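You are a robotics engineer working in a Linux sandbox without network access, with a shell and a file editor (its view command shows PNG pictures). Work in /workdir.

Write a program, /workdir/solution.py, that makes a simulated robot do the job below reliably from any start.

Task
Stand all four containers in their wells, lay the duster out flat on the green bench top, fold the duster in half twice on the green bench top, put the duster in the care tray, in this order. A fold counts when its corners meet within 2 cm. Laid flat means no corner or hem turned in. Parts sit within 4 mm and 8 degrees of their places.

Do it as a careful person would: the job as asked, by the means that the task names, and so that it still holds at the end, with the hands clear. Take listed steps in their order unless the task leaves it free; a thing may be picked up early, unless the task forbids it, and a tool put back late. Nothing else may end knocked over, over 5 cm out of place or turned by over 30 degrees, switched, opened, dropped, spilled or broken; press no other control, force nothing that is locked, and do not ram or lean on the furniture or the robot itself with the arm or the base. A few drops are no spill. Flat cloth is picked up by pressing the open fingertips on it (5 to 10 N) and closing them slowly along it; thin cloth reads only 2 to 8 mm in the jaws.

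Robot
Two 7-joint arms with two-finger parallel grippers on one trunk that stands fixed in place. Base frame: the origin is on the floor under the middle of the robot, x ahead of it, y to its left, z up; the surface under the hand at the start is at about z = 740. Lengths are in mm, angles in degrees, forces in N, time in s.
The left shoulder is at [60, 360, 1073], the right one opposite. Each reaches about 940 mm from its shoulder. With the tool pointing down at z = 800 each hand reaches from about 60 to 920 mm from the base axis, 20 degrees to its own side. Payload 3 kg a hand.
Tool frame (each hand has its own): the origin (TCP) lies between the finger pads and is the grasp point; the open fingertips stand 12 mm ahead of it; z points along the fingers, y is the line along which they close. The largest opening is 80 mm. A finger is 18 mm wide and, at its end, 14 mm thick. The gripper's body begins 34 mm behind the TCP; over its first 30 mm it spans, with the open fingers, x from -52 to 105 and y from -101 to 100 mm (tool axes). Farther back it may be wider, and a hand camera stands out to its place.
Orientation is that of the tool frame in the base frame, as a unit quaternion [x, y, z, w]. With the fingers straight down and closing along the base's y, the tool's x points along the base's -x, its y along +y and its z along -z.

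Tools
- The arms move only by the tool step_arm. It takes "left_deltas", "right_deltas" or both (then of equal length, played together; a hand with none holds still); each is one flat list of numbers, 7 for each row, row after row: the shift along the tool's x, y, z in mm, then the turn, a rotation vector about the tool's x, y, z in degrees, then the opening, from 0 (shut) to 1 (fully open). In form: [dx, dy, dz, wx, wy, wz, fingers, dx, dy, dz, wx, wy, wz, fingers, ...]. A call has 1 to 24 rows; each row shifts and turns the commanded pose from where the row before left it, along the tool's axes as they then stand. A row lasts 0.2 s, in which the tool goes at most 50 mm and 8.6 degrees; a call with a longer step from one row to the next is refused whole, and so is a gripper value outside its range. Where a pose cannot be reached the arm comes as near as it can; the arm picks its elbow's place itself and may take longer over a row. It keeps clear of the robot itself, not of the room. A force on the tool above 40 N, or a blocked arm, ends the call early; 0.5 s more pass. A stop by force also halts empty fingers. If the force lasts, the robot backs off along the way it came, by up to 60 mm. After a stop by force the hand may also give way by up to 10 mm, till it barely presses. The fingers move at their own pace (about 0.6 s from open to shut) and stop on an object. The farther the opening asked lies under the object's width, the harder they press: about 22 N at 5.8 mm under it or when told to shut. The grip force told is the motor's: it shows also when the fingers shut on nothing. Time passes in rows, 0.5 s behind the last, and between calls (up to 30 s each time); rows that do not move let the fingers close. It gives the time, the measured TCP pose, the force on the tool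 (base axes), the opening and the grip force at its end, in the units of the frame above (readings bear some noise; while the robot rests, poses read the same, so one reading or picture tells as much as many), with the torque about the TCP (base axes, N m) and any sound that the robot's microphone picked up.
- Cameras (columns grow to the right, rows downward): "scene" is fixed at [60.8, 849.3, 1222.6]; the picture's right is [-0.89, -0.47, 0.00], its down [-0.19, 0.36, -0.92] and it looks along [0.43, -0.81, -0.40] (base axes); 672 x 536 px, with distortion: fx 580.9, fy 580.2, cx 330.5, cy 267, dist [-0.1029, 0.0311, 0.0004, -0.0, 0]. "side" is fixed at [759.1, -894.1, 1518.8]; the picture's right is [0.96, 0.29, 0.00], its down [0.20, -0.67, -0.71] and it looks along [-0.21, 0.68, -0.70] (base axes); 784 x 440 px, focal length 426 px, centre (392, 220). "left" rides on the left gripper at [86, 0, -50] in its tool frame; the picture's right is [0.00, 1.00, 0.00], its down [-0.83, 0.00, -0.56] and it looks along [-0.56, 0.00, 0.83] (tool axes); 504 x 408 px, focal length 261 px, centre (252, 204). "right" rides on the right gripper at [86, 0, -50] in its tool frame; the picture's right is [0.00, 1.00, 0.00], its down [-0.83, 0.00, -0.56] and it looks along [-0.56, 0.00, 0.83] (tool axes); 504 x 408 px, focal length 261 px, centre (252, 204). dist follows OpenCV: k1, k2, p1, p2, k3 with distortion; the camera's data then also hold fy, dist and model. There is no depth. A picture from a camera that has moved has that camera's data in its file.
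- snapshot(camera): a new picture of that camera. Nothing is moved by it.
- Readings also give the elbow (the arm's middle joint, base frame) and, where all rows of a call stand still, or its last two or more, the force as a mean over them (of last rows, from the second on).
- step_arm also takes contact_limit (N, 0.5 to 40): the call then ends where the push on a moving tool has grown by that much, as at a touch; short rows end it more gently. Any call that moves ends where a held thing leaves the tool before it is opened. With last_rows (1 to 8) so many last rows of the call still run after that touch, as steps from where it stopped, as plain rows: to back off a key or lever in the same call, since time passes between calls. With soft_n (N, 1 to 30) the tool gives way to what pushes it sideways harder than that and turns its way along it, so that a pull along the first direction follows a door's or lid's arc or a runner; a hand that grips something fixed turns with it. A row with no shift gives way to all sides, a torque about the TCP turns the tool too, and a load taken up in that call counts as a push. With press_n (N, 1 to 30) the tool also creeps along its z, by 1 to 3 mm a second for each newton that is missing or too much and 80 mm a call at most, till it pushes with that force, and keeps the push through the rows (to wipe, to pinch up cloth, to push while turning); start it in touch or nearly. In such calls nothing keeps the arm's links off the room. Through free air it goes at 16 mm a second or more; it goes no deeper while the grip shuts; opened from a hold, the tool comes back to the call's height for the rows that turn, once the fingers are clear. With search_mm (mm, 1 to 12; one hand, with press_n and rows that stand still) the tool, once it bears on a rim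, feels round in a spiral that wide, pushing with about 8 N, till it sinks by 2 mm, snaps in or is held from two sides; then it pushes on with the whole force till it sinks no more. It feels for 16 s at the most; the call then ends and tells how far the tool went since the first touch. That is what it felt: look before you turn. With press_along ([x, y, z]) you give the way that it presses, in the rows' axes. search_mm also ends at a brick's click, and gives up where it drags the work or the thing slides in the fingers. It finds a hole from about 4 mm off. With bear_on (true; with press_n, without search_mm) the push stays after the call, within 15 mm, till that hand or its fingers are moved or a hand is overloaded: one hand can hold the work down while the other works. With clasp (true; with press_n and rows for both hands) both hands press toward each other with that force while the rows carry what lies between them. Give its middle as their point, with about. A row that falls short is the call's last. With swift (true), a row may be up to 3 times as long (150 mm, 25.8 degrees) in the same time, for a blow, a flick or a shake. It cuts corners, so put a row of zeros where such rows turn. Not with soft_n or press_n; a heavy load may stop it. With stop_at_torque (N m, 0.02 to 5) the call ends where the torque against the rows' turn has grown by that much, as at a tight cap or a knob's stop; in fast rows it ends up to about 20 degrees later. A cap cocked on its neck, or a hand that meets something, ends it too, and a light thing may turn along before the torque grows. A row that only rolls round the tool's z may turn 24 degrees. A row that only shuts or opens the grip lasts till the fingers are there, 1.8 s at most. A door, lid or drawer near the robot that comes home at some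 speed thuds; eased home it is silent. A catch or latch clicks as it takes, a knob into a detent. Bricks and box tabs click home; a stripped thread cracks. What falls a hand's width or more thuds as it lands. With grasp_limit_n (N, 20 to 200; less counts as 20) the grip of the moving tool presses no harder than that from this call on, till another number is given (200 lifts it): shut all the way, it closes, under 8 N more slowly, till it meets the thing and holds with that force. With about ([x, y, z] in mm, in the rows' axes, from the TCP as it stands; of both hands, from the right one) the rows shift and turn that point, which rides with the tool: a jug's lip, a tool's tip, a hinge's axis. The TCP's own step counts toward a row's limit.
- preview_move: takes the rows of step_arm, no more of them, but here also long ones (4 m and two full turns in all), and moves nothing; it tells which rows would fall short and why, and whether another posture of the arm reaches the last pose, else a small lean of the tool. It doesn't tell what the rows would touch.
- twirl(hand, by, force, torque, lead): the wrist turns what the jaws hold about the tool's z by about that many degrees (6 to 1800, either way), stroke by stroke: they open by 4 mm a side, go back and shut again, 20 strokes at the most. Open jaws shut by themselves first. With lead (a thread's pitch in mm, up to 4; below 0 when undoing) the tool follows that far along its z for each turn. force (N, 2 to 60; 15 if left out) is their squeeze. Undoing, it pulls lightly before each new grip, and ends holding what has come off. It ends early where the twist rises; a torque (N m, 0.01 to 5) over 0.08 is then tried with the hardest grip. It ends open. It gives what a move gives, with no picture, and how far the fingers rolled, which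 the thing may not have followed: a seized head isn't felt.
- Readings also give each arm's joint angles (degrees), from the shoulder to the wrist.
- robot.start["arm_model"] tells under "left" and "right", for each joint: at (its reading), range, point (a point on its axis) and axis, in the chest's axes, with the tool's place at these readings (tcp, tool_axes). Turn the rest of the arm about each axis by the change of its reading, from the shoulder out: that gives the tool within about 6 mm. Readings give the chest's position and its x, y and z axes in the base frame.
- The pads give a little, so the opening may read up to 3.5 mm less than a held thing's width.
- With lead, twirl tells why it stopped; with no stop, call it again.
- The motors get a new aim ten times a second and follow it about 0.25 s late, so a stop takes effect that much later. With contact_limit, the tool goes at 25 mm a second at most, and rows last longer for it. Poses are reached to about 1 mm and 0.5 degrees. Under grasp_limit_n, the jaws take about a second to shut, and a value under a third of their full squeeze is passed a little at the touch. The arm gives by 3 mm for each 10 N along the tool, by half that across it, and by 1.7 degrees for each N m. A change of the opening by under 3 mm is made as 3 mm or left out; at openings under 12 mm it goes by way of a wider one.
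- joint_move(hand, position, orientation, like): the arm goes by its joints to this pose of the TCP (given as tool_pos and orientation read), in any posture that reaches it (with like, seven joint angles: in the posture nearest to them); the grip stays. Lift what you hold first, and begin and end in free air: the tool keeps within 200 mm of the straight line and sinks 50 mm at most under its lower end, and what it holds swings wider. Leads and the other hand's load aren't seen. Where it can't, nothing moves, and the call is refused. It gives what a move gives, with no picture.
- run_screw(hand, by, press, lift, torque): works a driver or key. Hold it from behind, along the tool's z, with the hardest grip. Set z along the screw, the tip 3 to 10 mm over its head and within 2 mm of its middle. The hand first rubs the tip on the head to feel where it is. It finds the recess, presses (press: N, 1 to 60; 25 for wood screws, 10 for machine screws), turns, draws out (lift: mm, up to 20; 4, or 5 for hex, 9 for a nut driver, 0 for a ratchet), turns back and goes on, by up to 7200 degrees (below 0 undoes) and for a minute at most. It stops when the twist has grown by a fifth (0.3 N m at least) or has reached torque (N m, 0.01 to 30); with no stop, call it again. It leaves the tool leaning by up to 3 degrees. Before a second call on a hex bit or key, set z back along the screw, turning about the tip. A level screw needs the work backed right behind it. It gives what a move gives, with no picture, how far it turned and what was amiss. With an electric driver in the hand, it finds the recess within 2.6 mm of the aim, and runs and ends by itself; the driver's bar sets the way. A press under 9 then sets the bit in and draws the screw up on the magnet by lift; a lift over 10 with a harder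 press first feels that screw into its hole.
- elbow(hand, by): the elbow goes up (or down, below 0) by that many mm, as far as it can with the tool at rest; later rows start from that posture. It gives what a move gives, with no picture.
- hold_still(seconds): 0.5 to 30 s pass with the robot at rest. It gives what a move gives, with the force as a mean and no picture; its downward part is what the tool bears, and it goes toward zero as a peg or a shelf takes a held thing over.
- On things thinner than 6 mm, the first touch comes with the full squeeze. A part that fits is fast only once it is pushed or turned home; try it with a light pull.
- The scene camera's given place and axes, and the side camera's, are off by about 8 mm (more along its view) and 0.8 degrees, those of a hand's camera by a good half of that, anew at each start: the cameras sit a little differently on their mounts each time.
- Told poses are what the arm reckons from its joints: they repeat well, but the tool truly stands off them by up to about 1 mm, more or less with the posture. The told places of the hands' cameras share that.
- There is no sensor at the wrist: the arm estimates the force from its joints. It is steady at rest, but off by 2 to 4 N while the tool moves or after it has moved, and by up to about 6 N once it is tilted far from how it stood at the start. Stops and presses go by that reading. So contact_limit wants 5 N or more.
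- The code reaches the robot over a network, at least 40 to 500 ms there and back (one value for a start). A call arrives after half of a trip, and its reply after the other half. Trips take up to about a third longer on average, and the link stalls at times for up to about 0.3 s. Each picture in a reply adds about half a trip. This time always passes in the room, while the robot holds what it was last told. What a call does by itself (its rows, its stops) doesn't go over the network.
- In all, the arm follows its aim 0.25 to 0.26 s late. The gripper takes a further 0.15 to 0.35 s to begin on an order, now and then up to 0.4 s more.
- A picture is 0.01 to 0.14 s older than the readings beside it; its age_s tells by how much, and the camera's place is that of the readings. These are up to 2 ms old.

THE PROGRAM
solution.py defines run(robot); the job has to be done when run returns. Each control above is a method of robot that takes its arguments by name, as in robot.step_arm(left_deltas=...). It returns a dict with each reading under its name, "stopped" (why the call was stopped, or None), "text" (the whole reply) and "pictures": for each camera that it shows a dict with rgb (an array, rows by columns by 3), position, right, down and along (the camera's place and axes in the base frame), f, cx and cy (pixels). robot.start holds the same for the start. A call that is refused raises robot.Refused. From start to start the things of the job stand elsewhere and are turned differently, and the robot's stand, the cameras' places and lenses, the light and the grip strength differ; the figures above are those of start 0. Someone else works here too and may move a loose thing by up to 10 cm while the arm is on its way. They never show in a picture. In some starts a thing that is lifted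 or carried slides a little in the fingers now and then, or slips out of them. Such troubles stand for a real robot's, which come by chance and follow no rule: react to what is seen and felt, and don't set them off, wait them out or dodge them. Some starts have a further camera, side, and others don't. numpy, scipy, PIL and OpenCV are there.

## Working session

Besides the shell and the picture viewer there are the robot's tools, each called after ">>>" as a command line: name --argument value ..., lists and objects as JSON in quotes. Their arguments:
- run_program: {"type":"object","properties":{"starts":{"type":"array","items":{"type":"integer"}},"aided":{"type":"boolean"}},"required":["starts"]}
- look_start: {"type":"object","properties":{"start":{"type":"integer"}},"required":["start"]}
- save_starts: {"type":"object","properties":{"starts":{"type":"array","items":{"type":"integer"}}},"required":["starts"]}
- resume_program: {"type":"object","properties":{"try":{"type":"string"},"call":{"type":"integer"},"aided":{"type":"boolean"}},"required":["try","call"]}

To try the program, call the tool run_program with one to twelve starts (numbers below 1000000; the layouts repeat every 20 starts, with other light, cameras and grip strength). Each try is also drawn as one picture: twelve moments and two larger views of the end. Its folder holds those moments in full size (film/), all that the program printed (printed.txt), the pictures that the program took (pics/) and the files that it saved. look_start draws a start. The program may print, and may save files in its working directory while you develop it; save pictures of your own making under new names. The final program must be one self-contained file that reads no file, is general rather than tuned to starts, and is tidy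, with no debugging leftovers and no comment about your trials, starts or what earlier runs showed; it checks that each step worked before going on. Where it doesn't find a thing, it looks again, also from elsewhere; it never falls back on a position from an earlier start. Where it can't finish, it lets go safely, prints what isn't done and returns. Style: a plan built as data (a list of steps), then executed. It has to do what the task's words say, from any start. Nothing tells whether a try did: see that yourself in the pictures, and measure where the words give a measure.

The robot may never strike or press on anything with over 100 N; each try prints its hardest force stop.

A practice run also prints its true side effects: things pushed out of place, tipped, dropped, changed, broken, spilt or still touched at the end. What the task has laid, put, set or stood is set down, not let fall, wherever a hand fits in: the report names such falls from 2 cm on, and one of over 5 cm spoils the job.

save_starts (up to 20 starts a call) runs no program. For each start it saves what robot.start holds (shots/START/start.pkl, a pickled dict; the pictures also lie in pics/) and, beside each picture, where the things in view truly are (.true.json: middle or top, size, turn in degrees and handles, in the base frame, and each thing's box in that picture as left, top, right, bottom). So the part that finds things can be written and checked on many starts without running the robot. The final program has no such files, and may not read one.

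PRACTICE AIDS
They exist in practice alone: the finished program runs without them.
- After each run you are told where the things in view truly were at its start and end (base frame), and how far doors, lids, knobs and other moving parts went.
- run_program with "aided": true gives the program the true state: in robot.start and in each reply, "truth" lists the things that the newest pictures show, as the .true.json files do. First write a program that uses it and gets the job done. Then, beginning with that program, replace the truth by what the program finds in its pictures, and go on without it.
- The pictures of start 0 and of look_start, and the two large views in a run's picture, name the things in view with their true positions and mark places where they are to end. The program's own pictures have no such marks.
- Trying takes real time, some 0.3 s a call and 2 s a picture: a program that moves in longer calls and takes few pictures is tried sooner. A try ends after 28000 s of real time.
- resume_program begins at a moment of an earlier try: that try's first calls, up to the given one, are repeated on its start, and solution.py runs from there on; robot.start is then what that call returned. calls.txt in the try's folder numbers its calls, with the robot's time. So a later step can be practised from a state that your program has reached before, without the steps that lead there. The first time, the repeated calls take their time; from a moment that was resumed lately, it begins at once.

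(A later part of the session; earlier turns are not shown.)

View /workdir/runs/116_start205/film.png

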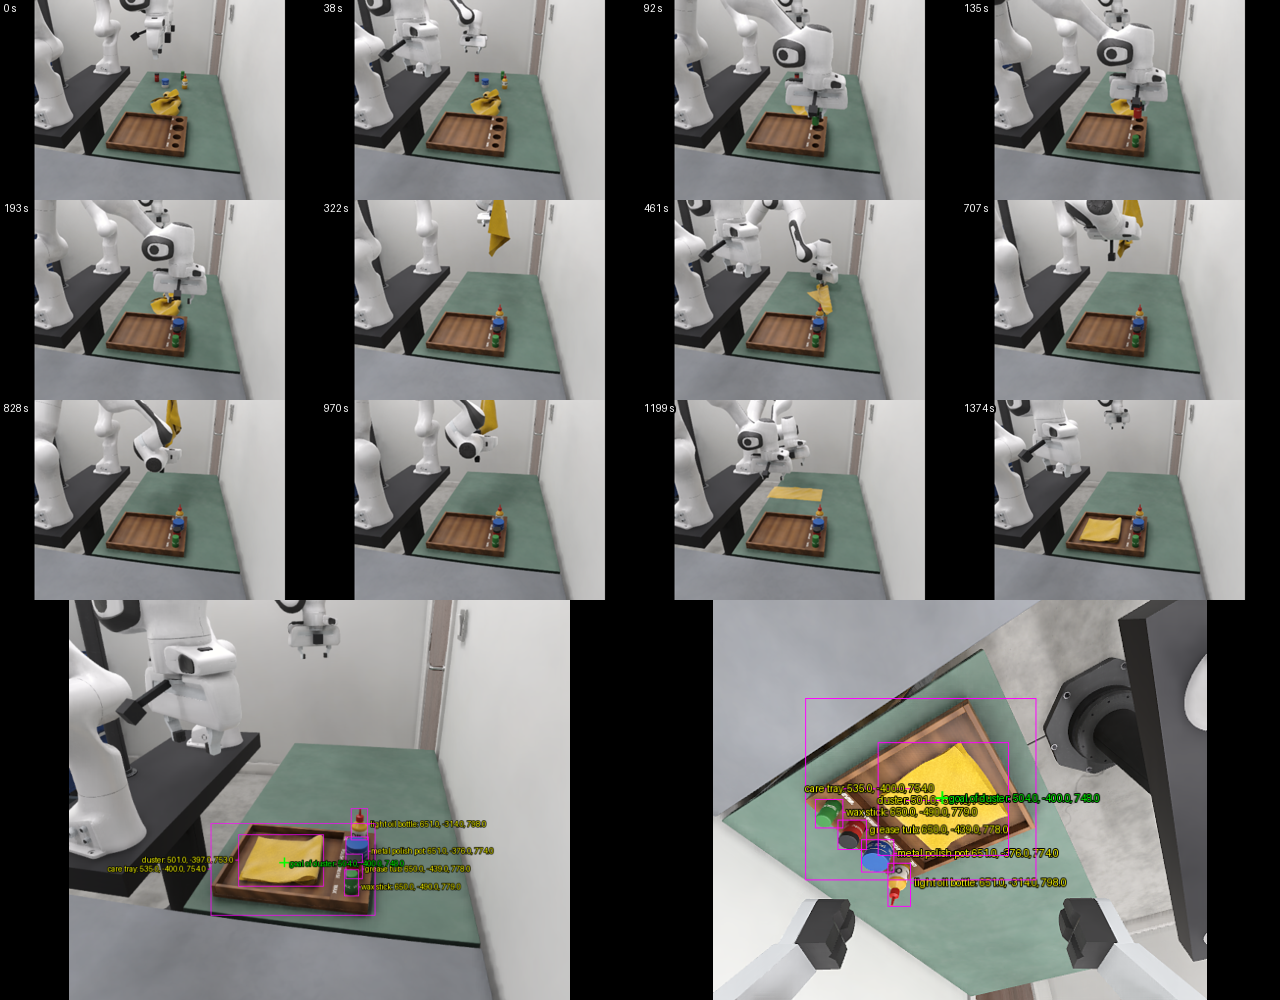

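```bash
cd /workdir; cat src/h_duster.py
```

```text
# ---------------------------------------------------------------- laying the duster flat

def pinch_pose(job, hand, spot, ridge):
    z = BENCH_Z + (20 if job.tray.distance(spot) > 0 else 36)
    return leaning(hand, Pose(at(spot, z), attitude(wrap(heading(ridge), -65 * SIDE[hand], 180)), PINCH_OPENING))


def can_pinch(job, spots, sightings=()):
    """Whether the hands reach these pinches nearly upright, on the bench, and close clear of the tray and the containers."""
    obstacles = job.obstacles(sightings)
    for hand, (spot, ridge) in spots.items():
        pose = pinch_pose(job, hand, spot, ridge)
        fingers = spot + np.outer((-1, 1), across(ridge) * (PINCH_OPENING / 2 + 4))
        if (pose.attitude.apply(-UP)[2] < 0.99 or stretch(hand, pose) < WRIST_FOLDED or SIDE[hand] * spot[1] < -250
                or fingers[:, 0].min() < job.front or fingers[:, 1].max() > job.end
                or min(job.clearance(replace(pose, opening=opening), obstacles) for opening in (0, 32, PINCH_OPENING)) < 8):
            return False
    return True


def pinch(job, spots):
    """Pinch up a ridge of cloth with each hand, hand -> (spot, direction of the ridge), and lift it a little."""
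    if not can_pinch(job, spots):
        raise Setback("there is no room to pinch the duster there")
    poses = {hand: pinch_pose(job, hand, *spot) for hand, spot in spots.items()}
    job.travel({hand: leaning(hand, pose.shifted(UP * HOVER)) for hand, pose in poses.items()})
    job.move({hand: [pose.shifted(UP * 15), pose] for hand, pose in poses.items()}, step=30, rest=1)
    job.shut_pressing(spots, 8)
    job.rise(spots, 24, step=8)
    keep_hold(job, spots)


def keep_hold(job, hands):
    if not all(job.holds(hand) for hand in hands):
        raise Setback("the duster is not between the fingers")


def release(job, hands):
    job.move({hand: [Pose(opening=FULL_OPENING)] for hand in hands}, rest=2, slack=np.inf)
    job.rise(hands, HOVER, step=25)


def abreast(middle, span, z, angle=0, tilt=0, lean=0):
    """Both hands side by side, their cameras outward; tilt swings the fingers ahead, lean toward each other."""
    return {hand: leaning(hand, Pose(at(middle + towards(angle + 90) * SIDE[hand] * span / 2, z),
                                     turn("z", angle) * turn("y", -tilt) * attitude(-90 * SIDE[hand], lean))) for hand in HANDS}


def move_abreast(job, stations, **options):
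    job.move({hand: [station[hand] for station in stations] for hand in HANDS}, **options)


def draw(job, span, stops, **options):
    """Carry the duster between the hands through stops (distance from the front edge, height over the bench).

    Close to the robot the fingers point back, which keeps the wrists away from the shoulders.
    """
    move_abreast(job, [abreast(np.array([job.front + inward, job.middle_y(260)]), span, BENCH_Z + height,
                               tilt=np.interp(job.front + inward, (200, 340), (-35, 0))) for inward, height in stops], **options)


def lay(job, way, span, short):
    """Hang the duster between the hands and draw it over the bench, away from the robot (way 1) or toward it (-1).

    Going away, it is drawn up over the front edge, which wipes out what is turned in.
    The hands stop so far short of where a flat duster's hem is to lie.
    """
    hem = max(30, 335 - job.front) if way < 0 else CLOTH_SIDE + np.interp(job.front, (400, 490), (50, 28))
    first, second = ((hem + 370, 295), (hem + 345, 270)) if way < 0 else ((-35, 295), (-35, 225))
    draw(job, span, [first], step=30, rest=3, slack=40)
    keep_hold(job, HANDS)
    draw(job, span, [second, (hem - way * 140, 70), (hem - way * (short - 26), 42)], step=22, rest=1)
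    draw(job, span, [(hem - way * (short - 24), 31), (hem - way * short, 18)], step=6, rest=1)
    job.duster_at = np.array([job.front + hem - way * CLOTH_SIDE / 2, job.middle_y(260)])


def lay_from_hem(job, hem):
    way = np.sign(hem.outward[0])
    pinch(job, hem.pinches)
    span = norm(job.place("left") - job.place("right")) - 3
    job.rise(HANDS, 100)
    lay(job, way, span, 125)
    smooth_off(job, way)


def smooth_off(job, way):
    """Pull the held hem out along the bench, and stroke the pinched ridges flat while letting go."""
    for force, rows, moving, pull, openings in ((5, 9, (3, 8), 50, (0, 0)), (6, 11, (2, 8), 40, (0, 72))):
        shares = np.interp(range(rows), moving, (0, 1))
        job.play({hand: [replace(job.pose(hand).shifted([way * pull * share, 0, 0]), opening=np.interp(share, (0, 1), openings))
                         for share in shares] for hand in HANDS}, press_n=force)
    release(job, HANDS)


def slide(job, course, grips, z, force):
    """Slide the duster under open fingertips along a course of (x, y, angle); grips: hand -> (offset, yaw) on it."""
    def pose(hand, station):
        offset, yaw = grips[hand]
        return Pose(at(station, z) + turn("z", station[2]).apply(at(offset, 0)), attitude(station[2] + yaw), PINCH_OPENING)

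    if min(job.clearance(pose(hand, station), job.obstacles()) for hand in grips for station in course[::4]) < 8:
        raise Setback("there is no room to slide the duster")
    job.travel({hand: leaning(hand, pose(hand, course[0]).shifted(UP * 90)) for hand in grips})
    job.move({hand: [pose(hand, course[0])] for hand in grips}, step=35, rest=1)
    job.play({hand: [pose(hand, station) for station in (*course[:1].repeat(7, 0), *course)] for hand in grips}, press_n=force)
    job.rise(grips, 90)
    job.duster_at = course[-1, :2]


def straight(start, start_angle, end, end_angle):
    return np.linspace([*start, start_angle], [*end, end_angle], 17)


def turn_duster(job, cloth, by):
    """Slide the duster to the free middle of the bench, and turn it by this angle."""
    side = towards(90 - by / 2)
    for radius in range(120, 90, -5):
        fingers = cloth.middle + np.array([radius * side * sign + across(side) * 34 * way for sign in (1, -1) for way in (1, -1)])
        if cloth.depth(fingers).min() > 4:
            break
    grips = {hand: (SIDE[hand] * side * radius, -by / 2 - SIDE[hand] * 90) for hand in HANDS}
    slide(job, straight(cloth.middle, 0, (max(job.front + 185, 490), job.middle_y(260)), by), grips, BENCH_Z + 22, 5)


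def facing(hand, place, pitch, opening=None, yaw=90):
    """The hand with its camera below it, pointing at the other hand (yaw 90) or ahead (yaw 0)."""
    return Pose(np.array(place, float), attitude(-SIDE[hand] * yaw, pitch), opening)


def hanging_pose(job, hand, yaw=90):
    return facing(hand, [min(max(job.front + 120, 570), job.wall - 240), 0, HANGING_Z], 40, yaw=yaw)


def hang_up(job, cloth):
    """Pinch the duster near one of its ends, sparing its corners, and hold it up; gives the hand."""
    worth = norm(cloth.outline - cloth.middle) + job.chance.normal(0, 20, 2) @ unit(cloth.outline - cloth.middle).T
    for corner in cloth.corners():
        worth -= np.maximum(70 - norm(cloth.outline - cloth.outline[corner]), 0) * 2
    for tip in cloth.outline[np.argsort(-worth)[::6]]:
        for hand, spot in product(HANDS, cloth.tip_pinches(tip)[:3]):
            if can_pinch(job, {hand: spot}):
                job.park(OTHER[hand])
                pinch(job, {hand: spot})
                job.go(hand, Pose(at(job.place(hand), 1000)), hanging_pose(job, hand), step=35, rest=3)
                return hand
    raise Setback("there is no room to pinch the duster")


def silhouette(job, holder):
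    """The hanging duster as the free hand's camera has it now, as points in the upright plane that faces that hand."""
    return carve([job.picture(OTHER[holder])], job.place(holder) - UP * 260, (150, 0, 230), 3)


def see_hanging(job, holder):
    """Points that fill the lower end of the hanging duster, as the free hand sees it from three places."""
    keep_hold(job, [holder])
    hand, top = OTHER[holder], job.place(holder)
    job.travel({hand: facing(hand, top + [-30, SIDE[hand] * 260, -290], 70, FULL_OPENING)}, rest=1)
    views = [job.picture(hand)]
    rough = lowest(carve(views, top - UP * 260, (150, 0, 230), 3))
    if rough[2] > top[2] - 130:
        raise Setback("the duster hangs in a lump")
    for way in (-1, 1):
        job.go(hand, facing(hand, rough + [110 * way, SIDE[hand] * 170, 85], 75, yaw=90 + 15 * way), rest=1, slack=np.inf)
        views.append(job.picture(hand))
    return carve(views, rough + UP * 20, (90, 120, 80), 2)


def take_in_air(job, hand, spot):
    """Come in level from the side and shut the fingers on the hanging duster; tells whether they hold it."""
    before = facing(hand, spot + [0, SIDE[hand] * 110, 0], 90, FULL_OPENING)
    job.go(hand, before)
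    job.go(hand, Pose(spot), step=20, rest=1)
    job.go(hand, Pose(opening=0), rest=2)
    if not job.holds(hand):
        job.go(hand, Pose(opening=FULL_OPENING), before)
    return job.holds(hand)


def hand_over(job, holder, shape):
    """Take the lowest tip, which is a corner, with the free hand and let the duster hang from that; gives who holds it."""
    hand, top, tip = OTHER[holder], job.place(holder), lowest(shape)
    if not take_in_air(job, hand, layer(shape[norm(shape - tip) < 45], tip[2] + 17).mean(0)):
        return holder
    span = max(norm(top - tip) - 40, 180)
    job.move({each: [facing(each, top + [0, SIDE[each] * span / 2, -140], 55)] for each in HANDS}, step=30)
    job.go(holder, Pose(opening=FULL_OPENING), rest=2)
    job.move({holder: [facing(holder, top + [-30, SIDE[holder] * 330, -170], 60)], hand: [hanging_pose(job, hand)]}, step=35, rest=3)
    return hand


def turn_edge_on(job, holder):
    """Turn the hanging duster so that its lowest corner looks narrowest to the free hand."""
    hand, widths = OTHER[holder], {}
    job.travel({hand: facing(hand, job.place(holder) + [-30, SIDE[hand] * 260, -240], 60, FULL_OPENING)})
    for yaw in (70, 42, 14, -14, -42):
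        job.go(holder, hanging_pose(job, holder, yaw), rest=4)
        points = silhouette(job, holder)
        widths[yaw] = np.ptp(layer(points, lowest(points)[2] + 50)[:, 0])
    job.go(holder, hanging_pose(job, holder, min(widths, key=widths.get)), rest=5)


def take_hem_beside_tip(job, holder):
    """Take a hem of the hanging duster a hand's width above its lowest corner.

    Gives how far apart the hands are to be for the duster to be taut between them.
    """
    hand = OTHER[holder]
    turn_edge_on(job, holder)
    for aside in (60, 30, 0):
        shape = see_hanging(job, holder)
        tip = lowest(shape)
        low, high = np.percentile(layer(shape, tip[2] + 90)[:, 0], (0, 100))
        leeway = max((high - low) / 2 - 30, 0)
        spot = np.array([np.clip(tip[0], (low + high) / 2 - leeway, (low + high) / 2 + leeway), tip[1] + SIDE[hand] * aside, tip[2] + 90])
        if take_in_air(job, hand, spot):
            return np.hypot(CLOTH_SIDE, CLOTH_SIDE - norm(spot - tip)) - 36
    raise Setback("no hem of the hanging duster could be taken")


def spread_out(job, cloth):
    """Let the crumpled duster hang from a corner, take it by a hem as well, and lay it out so that a whole hem shows."""
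    holder = hang_up(job, cloth)
    for tries in range(8):
        shape = see_hanging(job, holder)
        if tries and job.place(holder)[2] - lowest(shape)[2] > HANGS_FROM_CORNER:
            break
        holder = hand_over(job, holder, shape)
    span = take_hem_beside_tip(job, holder)
    move_abreast(job, [abreast(job.place(holder)[:2], span, 1150)], step=30, rest=2)
    lay(job, 1, span, 60)
    release(job, HANDS)


def polish(job, cloth, laid, idle):
    """Lay a duster that is nearly flat anew from its far hem; tells whether it was laid.

    What is turned in has to hang free for that, so it is turned instead if a far corner is blunt or laying was in vain.
    """
    box = cloth.box(0)
    right, left = box.blunt[1:3]
    hem = cloth.hem(*box.corners[1:3], inset=14 + min(idle, 6) * job.chance.uniform(-1, 1))
    if laid and (idle or max(right, left) > SHARP_CORNER):
        turn_duster(job, cloth, 85 if left > max(right, SHARP_CORNER) else -85)
    elif hem and can_pinch(job, hem.pinches):
        lay_from_hem(job, hem)
        return True
    else:
        turn_duster(job, cloth, -box.angle)
    return False


def use_hem(job, cloth, hems, in_vain):
    """Lay the duster out from a hem that runs across the bench; if there is none or that was in vain, turn another across.

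    Tells whether it was laid anew.
    """
    handy = [hem for hem in hems if hem.runs_across and can_pinch(job, hem.pinches)]
    lengthwise = [hem for hem in hems if not hem.runs_across]
    if handy and not (in_vain and lengthwise):
        lay_from_hem(job, handy[0])
        return True
    askew = heading((lengthwise or hems)[0].outward)
    askew = askew if abs(askew) < 105 else wrap(askew, 0, 180)
    turn_duster(job, cloth, -np.sign(askew) * np.clip(abs(askew) - 15, 0, 85))
    return False


def flatten(job):
    """Lay the duster out from a hem until it is a full square; spread it out first wherever no hem shows."""
    best, idle, laid = 0, 0, False
    for _ in range(15):
        cloth = job.see_duster()
        if cloth.lies_flat():
            return
        share, hems = cloth.area / CLOTH_SIDE ** 2, cloth.hems()
        best, idle = max(best, share), 0 if share > best + 0.05 else idle + 1
        if share > 0.9 and idle < 9:
            laid = polish(job, cloth, laid, idle)
        elif hems and share > 0.5 and idle <= (4 if share > 0.7 else 1):
            laid = use_hem(job, cloth, hems, laid and idle)
        else:
            spread_out(job, cloth)
            best, laid = 0, False
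    raise Setback("the duster will not lie flat")


# ---------------------------------------------------------------- folding the duster

def see_strip(job, leeway=0):
    cloth = job.see_duster()
    for box in (cloth.box(0), cloth.box(90)):
        if box.measures(CLOTH_SIDE + 0.5, CLOTH_SIDE / 2 + 1, 6 + leeway) and box.is_neat(9, 9 + leeway) and cloth.is_smooth():
            return box
    raise Unfolded("the duster is not neatly folded in half")


def see_packet(job, z=BENCH_Z + 4):
    cloth = job.see_duster("right", z)
    box = cloth.box(job.packet_angle)
    if not (box.measures(CLOTH_SIDE / 2 + 2, CLOTH_SIDE / 2 + 2, 13) and box.is_neat(5, 11) and cloth.is_smooth()):
        raise Unfolded("the duster is not neatly folded in four")
    return box


def fold_in_half(job):
    """Lift the duster by its middle line, let both halves hang over the bench's edge, and draw them back onto it."""
    cloth = job.see_duster()
    if not cloth.lies_flat():
        raise Unfolded("the duster no longer lies flat")
    near_right, far_right, far_left, near_left = cloth.box(0).corners
    ends = {"left": (near_left + far_left) / 2, "right": (near_right + far_right) / 2}
    ridge = unit(ends["left"] - ends["right"])
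    pinch(job, {hand: (ends[hand] - ridge * SIDE[hand] * 13, ridge) for hand in HANDS})
    span = norm(job.place("left") - job.place("right"))
    job.rise(HANDS, BENCH_Z + 177 - job.place("left")[2])
    draw(job, span, [(-35, 177), (-35, 117)], step=30, rest=1)
    keep_hold(job, HANDS)
    draw(job, span, [(75, 107), (175, 38), (215, 22)], step=25, rest=1)
    job.move({hand: [Pose(opening=36)] for hand in HANDS}, rest=1)
    draw(job, span, [(227, 70)], step=15)
    job.duster_at = np.array([job.front + 140, job.middle_y(260)])
    see_strip(job)


def scoop(job, hands, tip_height):
    """Take hems that overhang the bench's edge, with one finger under them; hands: hand -> (spot at the edge, upright attitude)."""
    tilt = turn("y", -SCOOP_TILT)

    def pose(hand, inward, height, width=FULL_OPENING, opening=FULL_OPENING):
        spot, rotation = hands[hand]
        lower_fingertip = at(spot + [inward, 0], BENCH_Z + height)
        return Pose(lower_fingertip + tilt.apply([width / 2, 0, FINGERTIP]), tilt * rotation, opening)

    def above(hand, inward, aside, height, angle):
        spot, rotation = hands[hand]
        return Pose(at(spot + [inward, SIDE[hand] * aside], BENCH_Z + height), turn("y", -angle) * rotation, FULL_OPENING)

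    def narrow(goal):
        """Close the fingers while the lower one stays put; they lag two rows behind their orders."""
        width = min(job.width(hand) for hand in hands)
        rows = np.arange(max(width - goal, 10) // 3.2 + 4)
        closing = list(zip(np.interp(rows, (1, rows[-2]), (width, max(goal, 3))), np.interp(rows, (-1, rows[-4]), (width, goal))))
        return job.play({hand: [pose(hand, -3, tip_height, *widths) for widths in closing] for hand in hands})

    job.travel({hand: above(hand, 60, 93, 160, 0) for hand in hands})
    for hand in hands:
        job.change_posture(hand, above(hand, 120, 33, 150, 10), ELBOW_AHEAD_JOINTS)
    job.move({hand: [above(hand, 55, 0, 110, 15), above(hand, 10, 0, 75, 20), pose(hand, -35, 50), pose(hand, -35, -19)]
              for hand in hands}, step=30, rest=1)
    job.move({hand: [pose(hand, -17, -19), pose(hand, -3, 2), pose(hand, -3, tip_height)] for hand in hands}, step=6, rest=1)
    for goal in (14, 0):                    # in one go, the upper finger would push the top layer along
        for _ in range(3):
            if not narrow(goal):
                break
    keep_hold(job, hands)


def line_up_strip(job):
    """Turn the strip to point away from the robot, its open side to the left and its near end over the edge."""
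    for _ in range(5):
        box, y = see_strip(job, leeway=4), job.middle_y(190)       # what overhangs may droop
        overhang = job.front - box.corners[[0, 3], 0].mean()
        if abs(box.angle) < 2.5 and abs(overhang - STRIP_OVERHANG) < 3 and abs(box.middle[1] - y) < 30:
            return box
        grips = {hand: (SIDE[hand] * np.array([110, 52]), -180 * (hand == "left")) for hand in HANDS}
        goal = np.array([job.front + box.lengths.mean() / 2 - STRIP_OVERHANG, y])
        slide(job, straight(box.middle, box.angle, goal, 0), grips, BENCH_Z + 19, 5)
    raise Setback("the folded duster could not be lined up")


def fold_again(job):
    """Take the strip's near end with both hands, carry it over, and lay it on the far end."""
    near_right, *_, near_left = line_up_strip(job).corners
    y, span = (near_left[1] + near_right[1]) / 2, 134

    def stations(*stops):
        return [abreast(np.array([job.front + inward, y]), span, BENCH_Z + height, tilt=tilt, lean=8) for inward, height, tilt in stops]

    ends = {"left": near_left[0], "right": near_right[0]}
    scoop(job, {hand: (np.array([min(ends[hand] + SCOOP_DEPTH, job.front + 2), y + SIDE[hand] * span / 2]), attitude(-90 * SIDE[hand], 8))
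                for hand in HANDS}, 7)
    move_abreast(job, stations((10, 75, 15), (55, 110, 10), (135, 120, 0), (166, 110, 0), (196, 92, 0)), step=20, rest=1)
    keep_hold(job, HANDS)

    seen = {hand: Cloth(job.picture(hand), BENCH_Z + 3) for hand in HANDS}
    corners = {hand: cloth.farthest(cloth.outline @ [1, SIDE[hand]] - 1000 * (cloth.outline[:, 0] < job.place(hand)[0] + 30))
               for hand, cloth in seen.items()}
    hem = corners["left"] - corners["right"]
    angle = heading(hem) - 90
    if abs(norm(hem) - CLOTH_SIDE / 2) > 20 or abs(angle) > 15 or seen["left"].notch(corners["left"]) > 4:
        raise Unfolded("the duster's far end does not lie straight")
    middle = (corners["left"] + corners["right"]) / 2 + [0, 3]

    def before_hem(short, height, opening=0):
        poses = abreast(middle - towards(angle) * short, span, BENCH_Z + height, angle, lean=8)
        return {hand: replace(pose, opening=opening) for hand, pose in poses.items()}

    move_abreast(job, [before_hem(62, 75), before_hem(40, 48), before_hem(32, 30)], step=15, rest=1)
    move_abreast(job, [before_hem(32, 30, 16)], rest=2)
    move_abreast(job, [before_hem(12, 30, 44), before_hem(-13, 32, 44), before_hem(-17, 60, 44)], step=9)      # strokes the hem over
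    job.rise(HANDS, 60, step=20)
    move_abreast(job, [abreast(np.array([job.front + 160, y]), 320, BENCH_Z + 160, lean=8)])
    job.park("left")
    job.duster_at, job.packet_angle = middle - [CLOTH_SIDE / 4, 0], 0
    see_packet(job)


def line_up_packet(job):
    """Turn the folded duster so that the side with all four hems overhangs the bench's edge.

    It is steered round a bend with its loose corners ahead, so that the top layer is drawn taut rather than pushed back.
    """
    for _ in range(5):
        box = see_packet(job)
        overhang = job.front - box.corners[[2, 3], 0].mean()
        if abs(box.angle - 90) < 5 and abs(overhang - PACKET_OVERHANG) < 3.5 and abs(box.middle[1] - job.middle_y(220, 90)) < 45:
            return box
        angles = np.linspace(box.angle, 90, 17)
        bend = box.middle + 70 * (towards(angles - 25).T - towards(box.angle - 25))
        goal = job.front + box.widths.mean() / 2 - PACKET_OVERHANG, job.middle_y(220, np.clip(bend[-1, 1], 70, 110))
        course = np.vstack([np.c_[bend, angles], straight(bend[-1], 90, goal, 90)[2::2]])
        slide(job, course, {"right": (np.zeros(2), -90)}, BENCH_Z + 24, 4)
        job.packet_angle = 90
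    raise Setback("the folded duster could not be lined up")


def way_to_tray(job, y, offset):
    """Poses that draw the folded duster from the bench's edge over the tray's rim and down to its bed.

    The hand holds it so far from its middle; close to the robot the fingers point back, which keeps the arm off the trunk.
    """
    def pose(xy, height, angle, tilt=SCOOP_TILT):
        back = np.interp(xy[0], (370, 430), (14, 0)) * (angle > 62)
        return Pose(at(xy, BENCH_Z + height), turn("y", back) * turn("z", angle) * turn("y", -tilt) * attitude(90))

    def over_tray(sideways, height, tilt=SCOOP_TILT):
        return pose(job.tray.spot(TRAY_BED + [-offset, sideways]), height, job.tray.angle + 83, tilt)

    return [pose([job.front, y], 60, 0), pose([job.front + 25, y - 40], 85, 25), pose([job.front + 85, y - 115], 95, 60),
            pose([job.front + 130, y - 190], 95, 85), over_tray(160, 95), over_tray(0, 85), over_tray(-40, 60), over_tray(-55, 38, 15)]


def lay_in_tray(job):
    """Take the folded duster by its hems, near its loose corners, and draw it into the tray."""
    job.park("left")
    job.see_tray()
    if job.tray.distance(see_packet(job).middle) > 0:
        offset = 30
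        y = line_up_packet(job).corners[[2, 3], 1].mean() + offset
        scoop(job, {"right": (np.array([job.front + 2, y]), attitude(90))}, 10)
        job.go("right", *way_to_tray(job, y, offset), step=20, rest=1)
        keep_hold(job, ["right"])
        job.go("right", Pose(opening=56), rest=2)
        job.rise(["right"], 100, step=20)
        job.see_tray()
        job.duster_at = job.tray.spot(TRAY_BED)
    box = see_packet(job, TRAY_FLOOR + 4)
    if abs(job.tray.local(box.corners) - TRAY_BED).max() > TRAY_BED_HALF:
        raise Unfolded("the duster does not lie within the tray")


def withdraw(job):
    view = job.see_tray()
    astray = [container.name for container in CONTAINERS if not stands_in_well(job, view, container)]
    for hand in HANDS:
        job.park(hand)
    if astray:
        raise Setback("not seen in the wells: " + ", ".join(astray))
```

```bash
cd /workdir; for s in 205 210; do ls runs/116_start$s/pics/*.png | tail -16 | xargs -n1 basename | tr '\n' ' '; echo; done; tail -75 runs/116_start205/calls.txt | cut -c1-140; cat dev/pick.py
```

```text
566_right.png 579_right.png 581_right.png 589_right.png 601_left.png 602_right.png 613_right.png 615_right.png 618_right.png 620_right.png 627_right.png 634_right.png 641_right.png 656_right.png 658_right.png 660_right.png 
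358_right.png 360_right.png 373_right.png 375_right.png 384_right.png 394_left.png 395_right.png 406_right.png 409_right.png 411_right.png 413_right.png 420_right.png 427_right.png 443_right.png 445_right.png 447_right.png 
527 1173.5 s step_arm
528 1175.0 s step_arm
529 1179.7 s step_arm
530 1182.8 s joint_move
531 1185.6 s step_arm
532 1186.0 s snapshot
533 1189.7 s step_arm
534 1192.2 s joint_move
535 1195.2 s step_arm
536 1198.8 s joint_move
537 1202.4 s joint_move
538 1205.3 s step_arm
539 1208.4 s step_arm
540 1214.2 s step_arm
541 1216.7 s step_arm
542 1220.9 s step_arm
543 1221.3 s snapshot
544 1221.9 s snapshot
545 1224.6 s step_arm
546 1226.8 s step_arm
547 1229.7 s step_arm
548 1231.3 s step_arm
549 1233.0 s step_arm
550 1236.0 s step_arm
551 1242.2 s joint_move
552 1245.1 s step_arm
553 1251.0 s joint_move
554 1254.8 s step_arm
555 1255.2 s snapshot
556 1258.5 s step_arm
557 1258.9 s snapshot
558 1262.2 s step_arm
559 1262.6 s snapshot
560 1264.2 s step_arm
561 1264.6 s snapshot
562 1268.5 s step_arm
563 1270.2 s step_arm
564 1275.9 s step_arm
565 1278.4 s step_arm
566 1279.9 s step_arm
567 1282.3 s step_arm
568 1282.7 s snapshot
569 1285.2 s step_arm
570 1286.8 s step_arm
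571 1292.6 s step_arm
572 1295.1 s step_arm
573 1296.6 s step_arm
574 1298.9 s step_arm
575 1299.4 s snapshot
576 1301.8 s step_arm
577 1303.6 s step_arm
578 1309.4 s step_arm
579 1311.9 s step_arm
580 1313.6 s step_arm
581 1315.9 s step_arm
582 1316.3 s snapshot
583 1319.9 s step_arm
584 1322.4 s joint_move
585 1325.3 s step_arm
586 1328.7 s step_arm
587 1334.4 s step_arm
588 1337.4 s step_arm
589 1343.4 s step_arm
590 1347.5 s step_arm
591 1350.0 s step_arm
592 1351.9 s step_arm
593 1356.1 s step_arm
594 1362.9 s joint_move
595 1365.8 s step_arm
596 1366.3 s snapshot
597 1368.1 s step_arm
598 1368.5 s snapshot
599 1370.3 s step_arm
600 1370.7 s snapshot
601 1373.7 s step_arm
import sys,glob
from PIL import Image, ImageDraw
# pick.py ncols size run:start:n,n,n ...
n,S=int(sys.argv[1]),int(sys.argv[2]); ims=[]
for a in sys.argv[3:]:
    r,s,ks=a.split(':')
    for k in ks.split(','):
        f=f'/workdir/runs/{int(r):03d}_start{s}/'+(f'd{int(k):02d}.png' if k[0].isdigit() else k+'.png')
        im=Image.open(glob.glob(f)[0]).convert('RGB'); im=im.resize((S*im.width//im.height,S),Image.LANCZOS); ImageDraw.Draw(im).text((3,3),f'{s}:{k}',fill=(255,0,0)); ims.append(im)
rows=[ims[i:i+n] for i in range(0,len(ims),n)]
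M=Image.new('RGB',(max(sum(i.width for i in r) for r in rows),S*len(rows)))
for y,r in enumerate(rows):
    x=0
    for im in r: M.paste(im,(x,y*S)); x+=im.width
M.save('/workdir/dev/v.png')
```

```bash
cd /workdir; cat src/d_cloth.py; cat dev/seq.py; cat dev/f4.py
```

```text
# ---------------------------------------------------------------- finding the duster

@dataclass
class Box:
    """A rectangle-like outline; its corners run anticlockwise from the one behind and to the right of its heading."""
    corners: np.ndarray
    stray: float            # how far the outline strays from the four straight sides
    blunt: np.ndarray       # how far the outline stays from each corner

    @property
    def middle(self):
        return self.corners.mean(0)

    @property
    def angle(self):
        a, b, c, d = self.corners
        return heading(b + c - a - d - across(c + d - a - b))

    @property
    def lengths(self):
        return norm(self.corners[[1, 2]] - self.corners[[0, 3]])

    @property
    def widths(self):
        return norm(self.corners[[3, 2]] - self.corners[[0, 1]])

    def measures(self, length, width, slack):
        return abs(self.lengths - length).max() < slack and abs(self.widths - width).max() < slack

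    def is_neat(self, stray, blunt):
        return self.stray < stray and self.blunt.max() < blunt


@dataclass
class Hem:
    outward: np.ndarray
    pinches: dict           # hand -> (spot, direction of the ridge), near its two ends

    @property
    def runs_across(self):
        return abs(self.outward[0]) > 0.5


class Cloth:
    """The duster's outline on the bench, anticlockwise in steps of 2 mm."""

    def __init__(self, view, z=BENCH_Z + 2):
        mask = cv2.morphologyEx(view.masks["yellow"].astype(np.uint8), cv2.MORPH_OPEN, np.ones((3, 3), np.uint8))
        contours = cv2.findContours(mask, cv2.RETR_EXTERNAL, cv2.CHAIN_APPROX_NONE)[0]
        contour = max(contours, key=cv2.contourArea, default=None)
        if contour is None or cv2.contourArea(contour) < 1500:
            raise Setback("the duster is not in sight")
        pixels = gaussian_filter1d(contour[:, 0] + 0.5, 1.0, axis=0, mode="wrap")
        self.view, self.z = view, z
        self.whole = view.shows(pixels, 4).all() and pixels[:, 1].max() < FINGER_ROW
        normals = unit(across(np.roll(pixels, -2, 0) - np.roll(pixels, 2, 0)))
        found, strength = view.find_edges(pixels, normals, 2)
        pixels = gaussian_filter1d(np.where(strength[:, None] > 4, found, pixels), 1.0, axis=0, mode="wrap")
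        points = view.on_plane(np.vstack([pixels, pixels[:1]]), z)
        run = np.r_[0, np.cumsum(norm(np.diff(points, axis=0)))]
        self.outline = np.stack([np.interp(np.arange(0, run[-1], 2), run, points[:, k]) for k in (0, 1)], -1)
        moments = cv2.moments(self.outline.astype(np.float32))
        self.area = moments["m00"]
        self.middle = np.array([moments["m10"], moments["m01"]]) / self.area
        if cv2.contourArea(self.outline.astype(np.float32), True) < 0:
            self.outline = self.outline[::-1]

    def depth(self, points):
        """How far inside the outline the points lie."""
        corner = self.outline.min(0) - 2
        drawing = np.zeros(np.ptp(self.outline, axis=0).astype(int)[::-1] + 5, np.uint8)
        cv2.fillPoly(drawing, [np.round(self.outline - corner).astype(np.int32)], 1)
        return View.sample(cv2.distanceTransform(drawing, cv2.DIST_L2, 5), points - corner + 0.5) - 0.5

    def farthest(self, scores):
        return self.outline[np.argmax(scores)]

    def notch(self, corner):
        """How deep the outline is notched near this corner, as it is where two layers are staggered."""
        near = self.outline[norm(self.outline - corner) < 45].astype(np.float32)
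        return max(cv2.pointPolygonTest(cv2.convexHull(near), point.tolist(), True) for point in near)

    def pinches(self, wish, ridge, within):
        """The pinch (spot, ridge) nearest to wish that has cloth under both fingertips, in a list; empty if there is none."""
        spots = wish + np.stack(np.meshgrid(*[np.arange(-within, within + 1, 2)] * 2), -1).reshape(-1, 2)
        finger = across(ridge) * (PINCH_OPENING / 2 + 2)
        spots = spots[self.depth(np.stack([spots - finger, spots, spots + finger])).min(0) >= 5]
        return [(spot, ridge) for spot in spots[np.argsort(norm(spots - wish))[:1]]]

    def tip_pinches(self, tip):
        """Pinches near this tip of the outline, the nearest first."""
        inward = heading(self.outline[norm(self.outline - tip) < 60].mean(0) - tip)
        pinches = [(norm(pinch[0] - tip) + abs(skew) / 8, pinch) for skew in (0, 25, -25, 45, -45, 70, -70, 90)
                   for pinch in self.pinches(tip + towards(inward) * 20, towards(inward + skew), 50)]
        return [pinch for _, pinch in sorted(pinches, key=lambda item: item[0])]

    def angles(self, arm):
        """The inner angle at each point of the outline, between the points so many mm before and after it."""
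        before, after = (np.roll(self.outline, k * arm // 2, 0) - self.outline for k in (1, -1))
        return (heading(before.T) - heading(after.T)) % 360

    def corners(self):
        sharpness = self.angles(16) + self.angles(40)
        return np.nonzero((sharpness < 250) & (sharpness == minimum_filter1d(sharpness, 31, mode="wrap")))[0]

    def skew(self):
        """How far the outline is from a square corner at each of its points."""
        return abs(self.angles(24) - 90) / 2 + abs(self.angles(60) - 90) / 2

    def straight_run(self, start, way):
        """The points from this one on, anticlockwise (way 1) or clockwise (-1), for as long as the outline runs straight."""
        arc = np.roll(self.outline, -start, 0)[np.arange(min(200, len(self.outline) // 2)) * way]
        for count in range(len(arc), 10, -1):
            chord, last = arc[count - 1] - arc[0], unit(arc[count - 1] - arc[count - 9])
            if abs((arc[:count] - arc[0]) @ across(unit(chord))).max() < 2 + norm(chord) / 28 and last @ unit(chord) > 0.9:
                break
        return arc[:count]

    def hem(self, first, second, inset=14):
        """The hem between these ends, if there is cloth for the fingers so far in from both."""
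        along = unit(second - first)
        outward = across(along) * np.sign(across(along) @ (first - self.middle))
        wishes = np.array([first + along * inset, second - along * inset]) - outward * (PINCH_OPENING / 2 + 8)
        pinches = {hand: pinch for hand, wish in zip(HANDS, wishes[np.argsort(-wishes[:, 1])]) for pinch in self.pinches(wish, along, 30)}
        return Hem(outward, pinches) if len(pinches) == 2 else None

    def hems(self):
        """Straight hems, the best first: whole ones between square corners, then long stretches from one.

        A corner may poke out across a whole hem.
        """
        skew, found = self.skew(), []
        square = [corner for corner in self.corners() if skew[corner] < 25]
        for first, second in permutations(square, 2):
            arc = np.roll(self.outline, -first, 0)[:(second - first) % len(self.outline) + 1]
            chord = arc[-1] - arc[0]
            bow = (arc - arc[0]) @ across(unit(chord))
            if -22 < norm(chord) - CLOTH_SIDE < 12 and bow.max() < 18 and bow.min() > (-45 if np.median(abs(bow)) < 6 else -18):
                flaw = abs(norm(chord) - CLOTH_SIDE + 3) + min(abs(bow).max(), 18) + max(skew[first], skew[second])
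                found.append((flaw, self.hem(arc[0], arc[-1])))
        for corner, way in product(square, (1, -1)):
            arc = self.straight_run(corner, way)
            length = norm(arc[-1] - arc[0])
            if 215 < length < CLOTH_SIDE + 12 and skew[corner] < 18:
                found.append((30 + skew[corner] + abs(CLOTH_SIDE - length) / 3, self.hem(arc[0], arc[-1])))
        found = sorted((item for item in found if item[1]), key=lambda item: item[0])
        return [hem for flaw, hem in found if flaw < found[0][0] + 12]

    def box(self, near_angle):
        """The four straight sides that fit the outline, headed as nearly along near_angle as they allow."""
        rough = cv2.boxPoints(cv2.minAreaRect(self.outline.astype(np.float32))).astype(float)
        angle = wrap(heading(rough[1] - rough[0]), near_angle, 90)
        normals = np.stack([towards(angle + 90 * k) for k in (-1, 0, 1, 2)])
        gaps = (rough @ normals.T).max(0) - self.outline @ normals.T
        lines, stray = [], 0.0
        for side in range(4):
            points = self.outline[(gaps.argmin(1) == side) & (gaps[:, side - 1] > 15) & (gaps[:, side - 3] > 15)]
            if len(points) < 5:
                return Box(rough, np.inf, np.full(4, np.inf))
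            middle = points.mean(0)
            normal = np.linalg.svd(points - middle, full_matrices=False)[2][1]
            lines.append(np.r_[normal, middle @ normal])
            stray = max(stray, abs((points - middle) @ normal).max())
        pairs = [np.array([lines[side - 1], lines[side]]) for side in range(4)]
        corners = np.array([np.linalg.lstsq(pair[:, :2], pair[:, 2], rcond=None)[0] for pair in pairs])
        return Box(corners, stray, norm(self.outline - corners[:, None]).min(1))

    def lies_flat(self):
        box = self.box(0)
        return box.measures(CLOTH_SIDE - 2, CLOTH_SIDE - 2, 10) and box.is_neat(9, SHARP_CORNER)

    def is_smooth(self):
        """Whether no line shows well within the outline, as the hem of a flap that is turned back would."""
        grid = self.outline.min(0) + np.stack(np.meshgrid(*map(np.arange, np.ptp(self.outline, axis=0))), -1)
        shade = np.log(self.view.sample(self.view.rgb, self.view.project(at(grid, self.z))).sum(-1) + 1)
        inner = self.depth(grid) > 19
        detail = (cv2.GaussianBlur(shade, (0, 0), 1.5) - cv2.GaussianBlur(shade, (0, 0), 3.5)) * inner
        lines = np.zeros_like(detail)
        for angle in range(0, 180, 15):
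            ends = [np.round(10 + way * towards(angle)).astype(int).tolist() for way in (-10, 10)]
            stroke = cv2.line(np.zeros((21, 21), np.float32), *ends, 1)
            lines = np.maximum(lines, abs(cv2.filter2D(detail, -1, stroke / stroke.sum())))
        return np.percentile(lines[inner], 99.5) < 0.026


def carve(views, middle, half, pitch):
    """The points of a grid that lie within the duster's silhouette in every one of these pictures."""
    points = middle + np.stack(np.meshgrid(*[np.arange(-extent, extent + 1, pitch) for extent in half]), -1).reshape(-1, 3)
    for view in views:
        mask = cv2.morphologyEx(view.masks["yellow"].astype(np.uint8), cv2.MORPH_OPEN, np.ones((2, 2), np.uint8))
        count, labels, stats, _ = cv2.connectedComponentsWithStats(cv2.dilate(mask, np.ones((11, 11), np.uint8)))
        largest = max(range(1, count), key=lambda k: stats[k, 4], default=-1)
        silhouette = cv2.erode((labels == largest).astype(np.uint8), np.ones((9, 9), np.uint8))
        points = points[view.shows(view.project(points))]
        columns, rows = view.project(points).astype(int).T
        points = points[silhouette[rows, columns] > 0]
    if len(points) < 100:
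        raise Setback("the hanging duster is not in sight")
    return points


def lowest(points):
    bottom = points[points[:, 2].argmin()]
    return points[(points[:, 2] < bottom[2] + 3) & (norm(points - bottom) < 20)].mean(0)


def layer(points, z):
    gaps = abs(points[:, 2] - z)
    return points[gaps < gaps.min() + 3]
import sys,re,glob
for d in sorted(glob.glob(f'/workdir/runs/{sys.argv[1]}_start*'),key=lambda d:int(d.split('start')[-1])):
    t=open(d+'/log.txt').read(); t=t[t.rfind('done: stand the oil'):] if 'done: stand the oil' in t else ''
    o=[]
    for l in t.split('\n'):
        if m:=re.search(r'cloth (\d+) (\w+) .*area ([\d.]+).* hems (\d+).*max (\d+)',l): o.append(f"{m[2][:2]}{m[1]}[{m[5] if m[2]=='trail' else m[3].lstrip('0')}{'h' if int(m[4]) else ''}]")
        elif m:=re.search(r'(pinched|scooped|caught) \[(.*)\]',l): o.append(m[1][0]+m[2].replace(' ',''))
        elif m:=re.search(r'hang \w+ L (\d+)',l): o.append('H'+m[1])
        elif m:=re.search(r'air \w+ (\w+) ([-\d.]+)',l): o.append('a'+(m[2] if m[1]=='True' else 'X'))
        elif m:=re.search(r'lay (-?1)',l): o.append('L')
        elif 'setback' in l: o.append('!'+('short' if 'short' in l else 'miss' if 'between' in l else 'left' if 'left the' in l else l.split(': ')[1][-14:].replace(' ','_')))
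        elif 'done:' in l and 'stand' not in l: o.append('DONE')
    print(d.split('start')[-1]+':',' '.join(o))
import re,sys,glob,numpy as np
np.set_printoptions(precision=0,suppress=True,linewidth=200)
for r in sys.argv[1:]:
  for d in sorted(glob.glob(f'/workdir/runs/{r}_start*'),key=lambda d:int(d.split('start')[-1])):
    try: t=open(d+'/log.txt').read()
    except FileNotFoundError: continue
    m=re.search(r'survey front ([\d.]+)',t); xe=float(m[1]) if m else 239; strip=None; held=None
    for m in re.finditer(r'cloth (\d+) (see_strip|see_packet|fold_again) .* L (\[.*?\]) W (\[.*?\]) ang ([-\d.]+) stray ([\d.inf]+) blunt ([\d.inf]+) hems \d+ near (\[.*?\]) T (\(.*\)) sides',t):
        C=np.array([[int(v) for v in c.split(',')] for c in re.findall(r'\((.*?)\)',m[9])])
        if m[2]=='see_strip': strip=C; held=None
        elif m[2]=='fold_again': held=C
        elif strip is not None and held is not None:
            o=np.argsort(strip[:,0]); near,far=o[:2],o[2:]
            near=near[np.argsort(strip[near,2])]; far=far[np.argsort(strip[far,2])]
            print(d[14:].replace('_start',':'),'over(bot,top)',xe-strip[near,0],'dy',strip[near[1],1]-strip[near[0],1],'z',strip[near,2],'depth',held[near,2]-80,'drag',strip[far,0]-held[far,0],'end x(outer,inner,far0,far1)',C[[*near,*far],0]-C[far,0].max(),'y',C[[*near,*far],1]-C[far,1].max(),'L',m[3],'spread %.0f'%np.linalg.norm(C[:,None]-C,axis=-1).max())
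            strip=None
```

```bash
cd /workdir; python dev/pick.py 4 408 116:205:pics/589_right 2>/dev/null; cat > dev/pk2.py <<'E'
import sys
from PIL import Image, ImageDraw
# pk2.py ncols scale crop(x0,y0,x1,y1) run:start:name,name
n,S=int(sys.argv[1]),float(sys.argv[2]); crop=eval(sys.argv[3]); ims=[]
for a in sys.argv[4:]:
    r,s,ks=a.split(':')
    for k in ks.split(','):
        im=Image.open(f'/workdir/runs/{int(r):03d}_start{s}/pics/{k}.png').convert('RGB').crop(crop)
        im=im.resize((int(im.width*S),int(im.height*S)),Image.LANCZOS); ImageDraw.Draw(im).text((3,3),f'{s}:{k}',fill=(255,0,0)); ims.append(im)
rows=[ims[i:i+n] for i in range(0,len(ims),n)]
M=Image.new('RGB',(ims[0].width*n,ims[0].height*len(rows)))
for y,r in enumerate(rows):
    for x,im in enumerate(r): M.paste(im,(x*im.width,y*im.height))
M.save('/workdir/dev/v.png')
E
python dev/pk2.py 4 1.25 "(92,0,412,290)" 116:205:589_right,601_left,602_right,620_right,627_right,634_right,641_right,658_right 116:210:384_right,413_right,427_right,445_right
```

```text
(no output)
```

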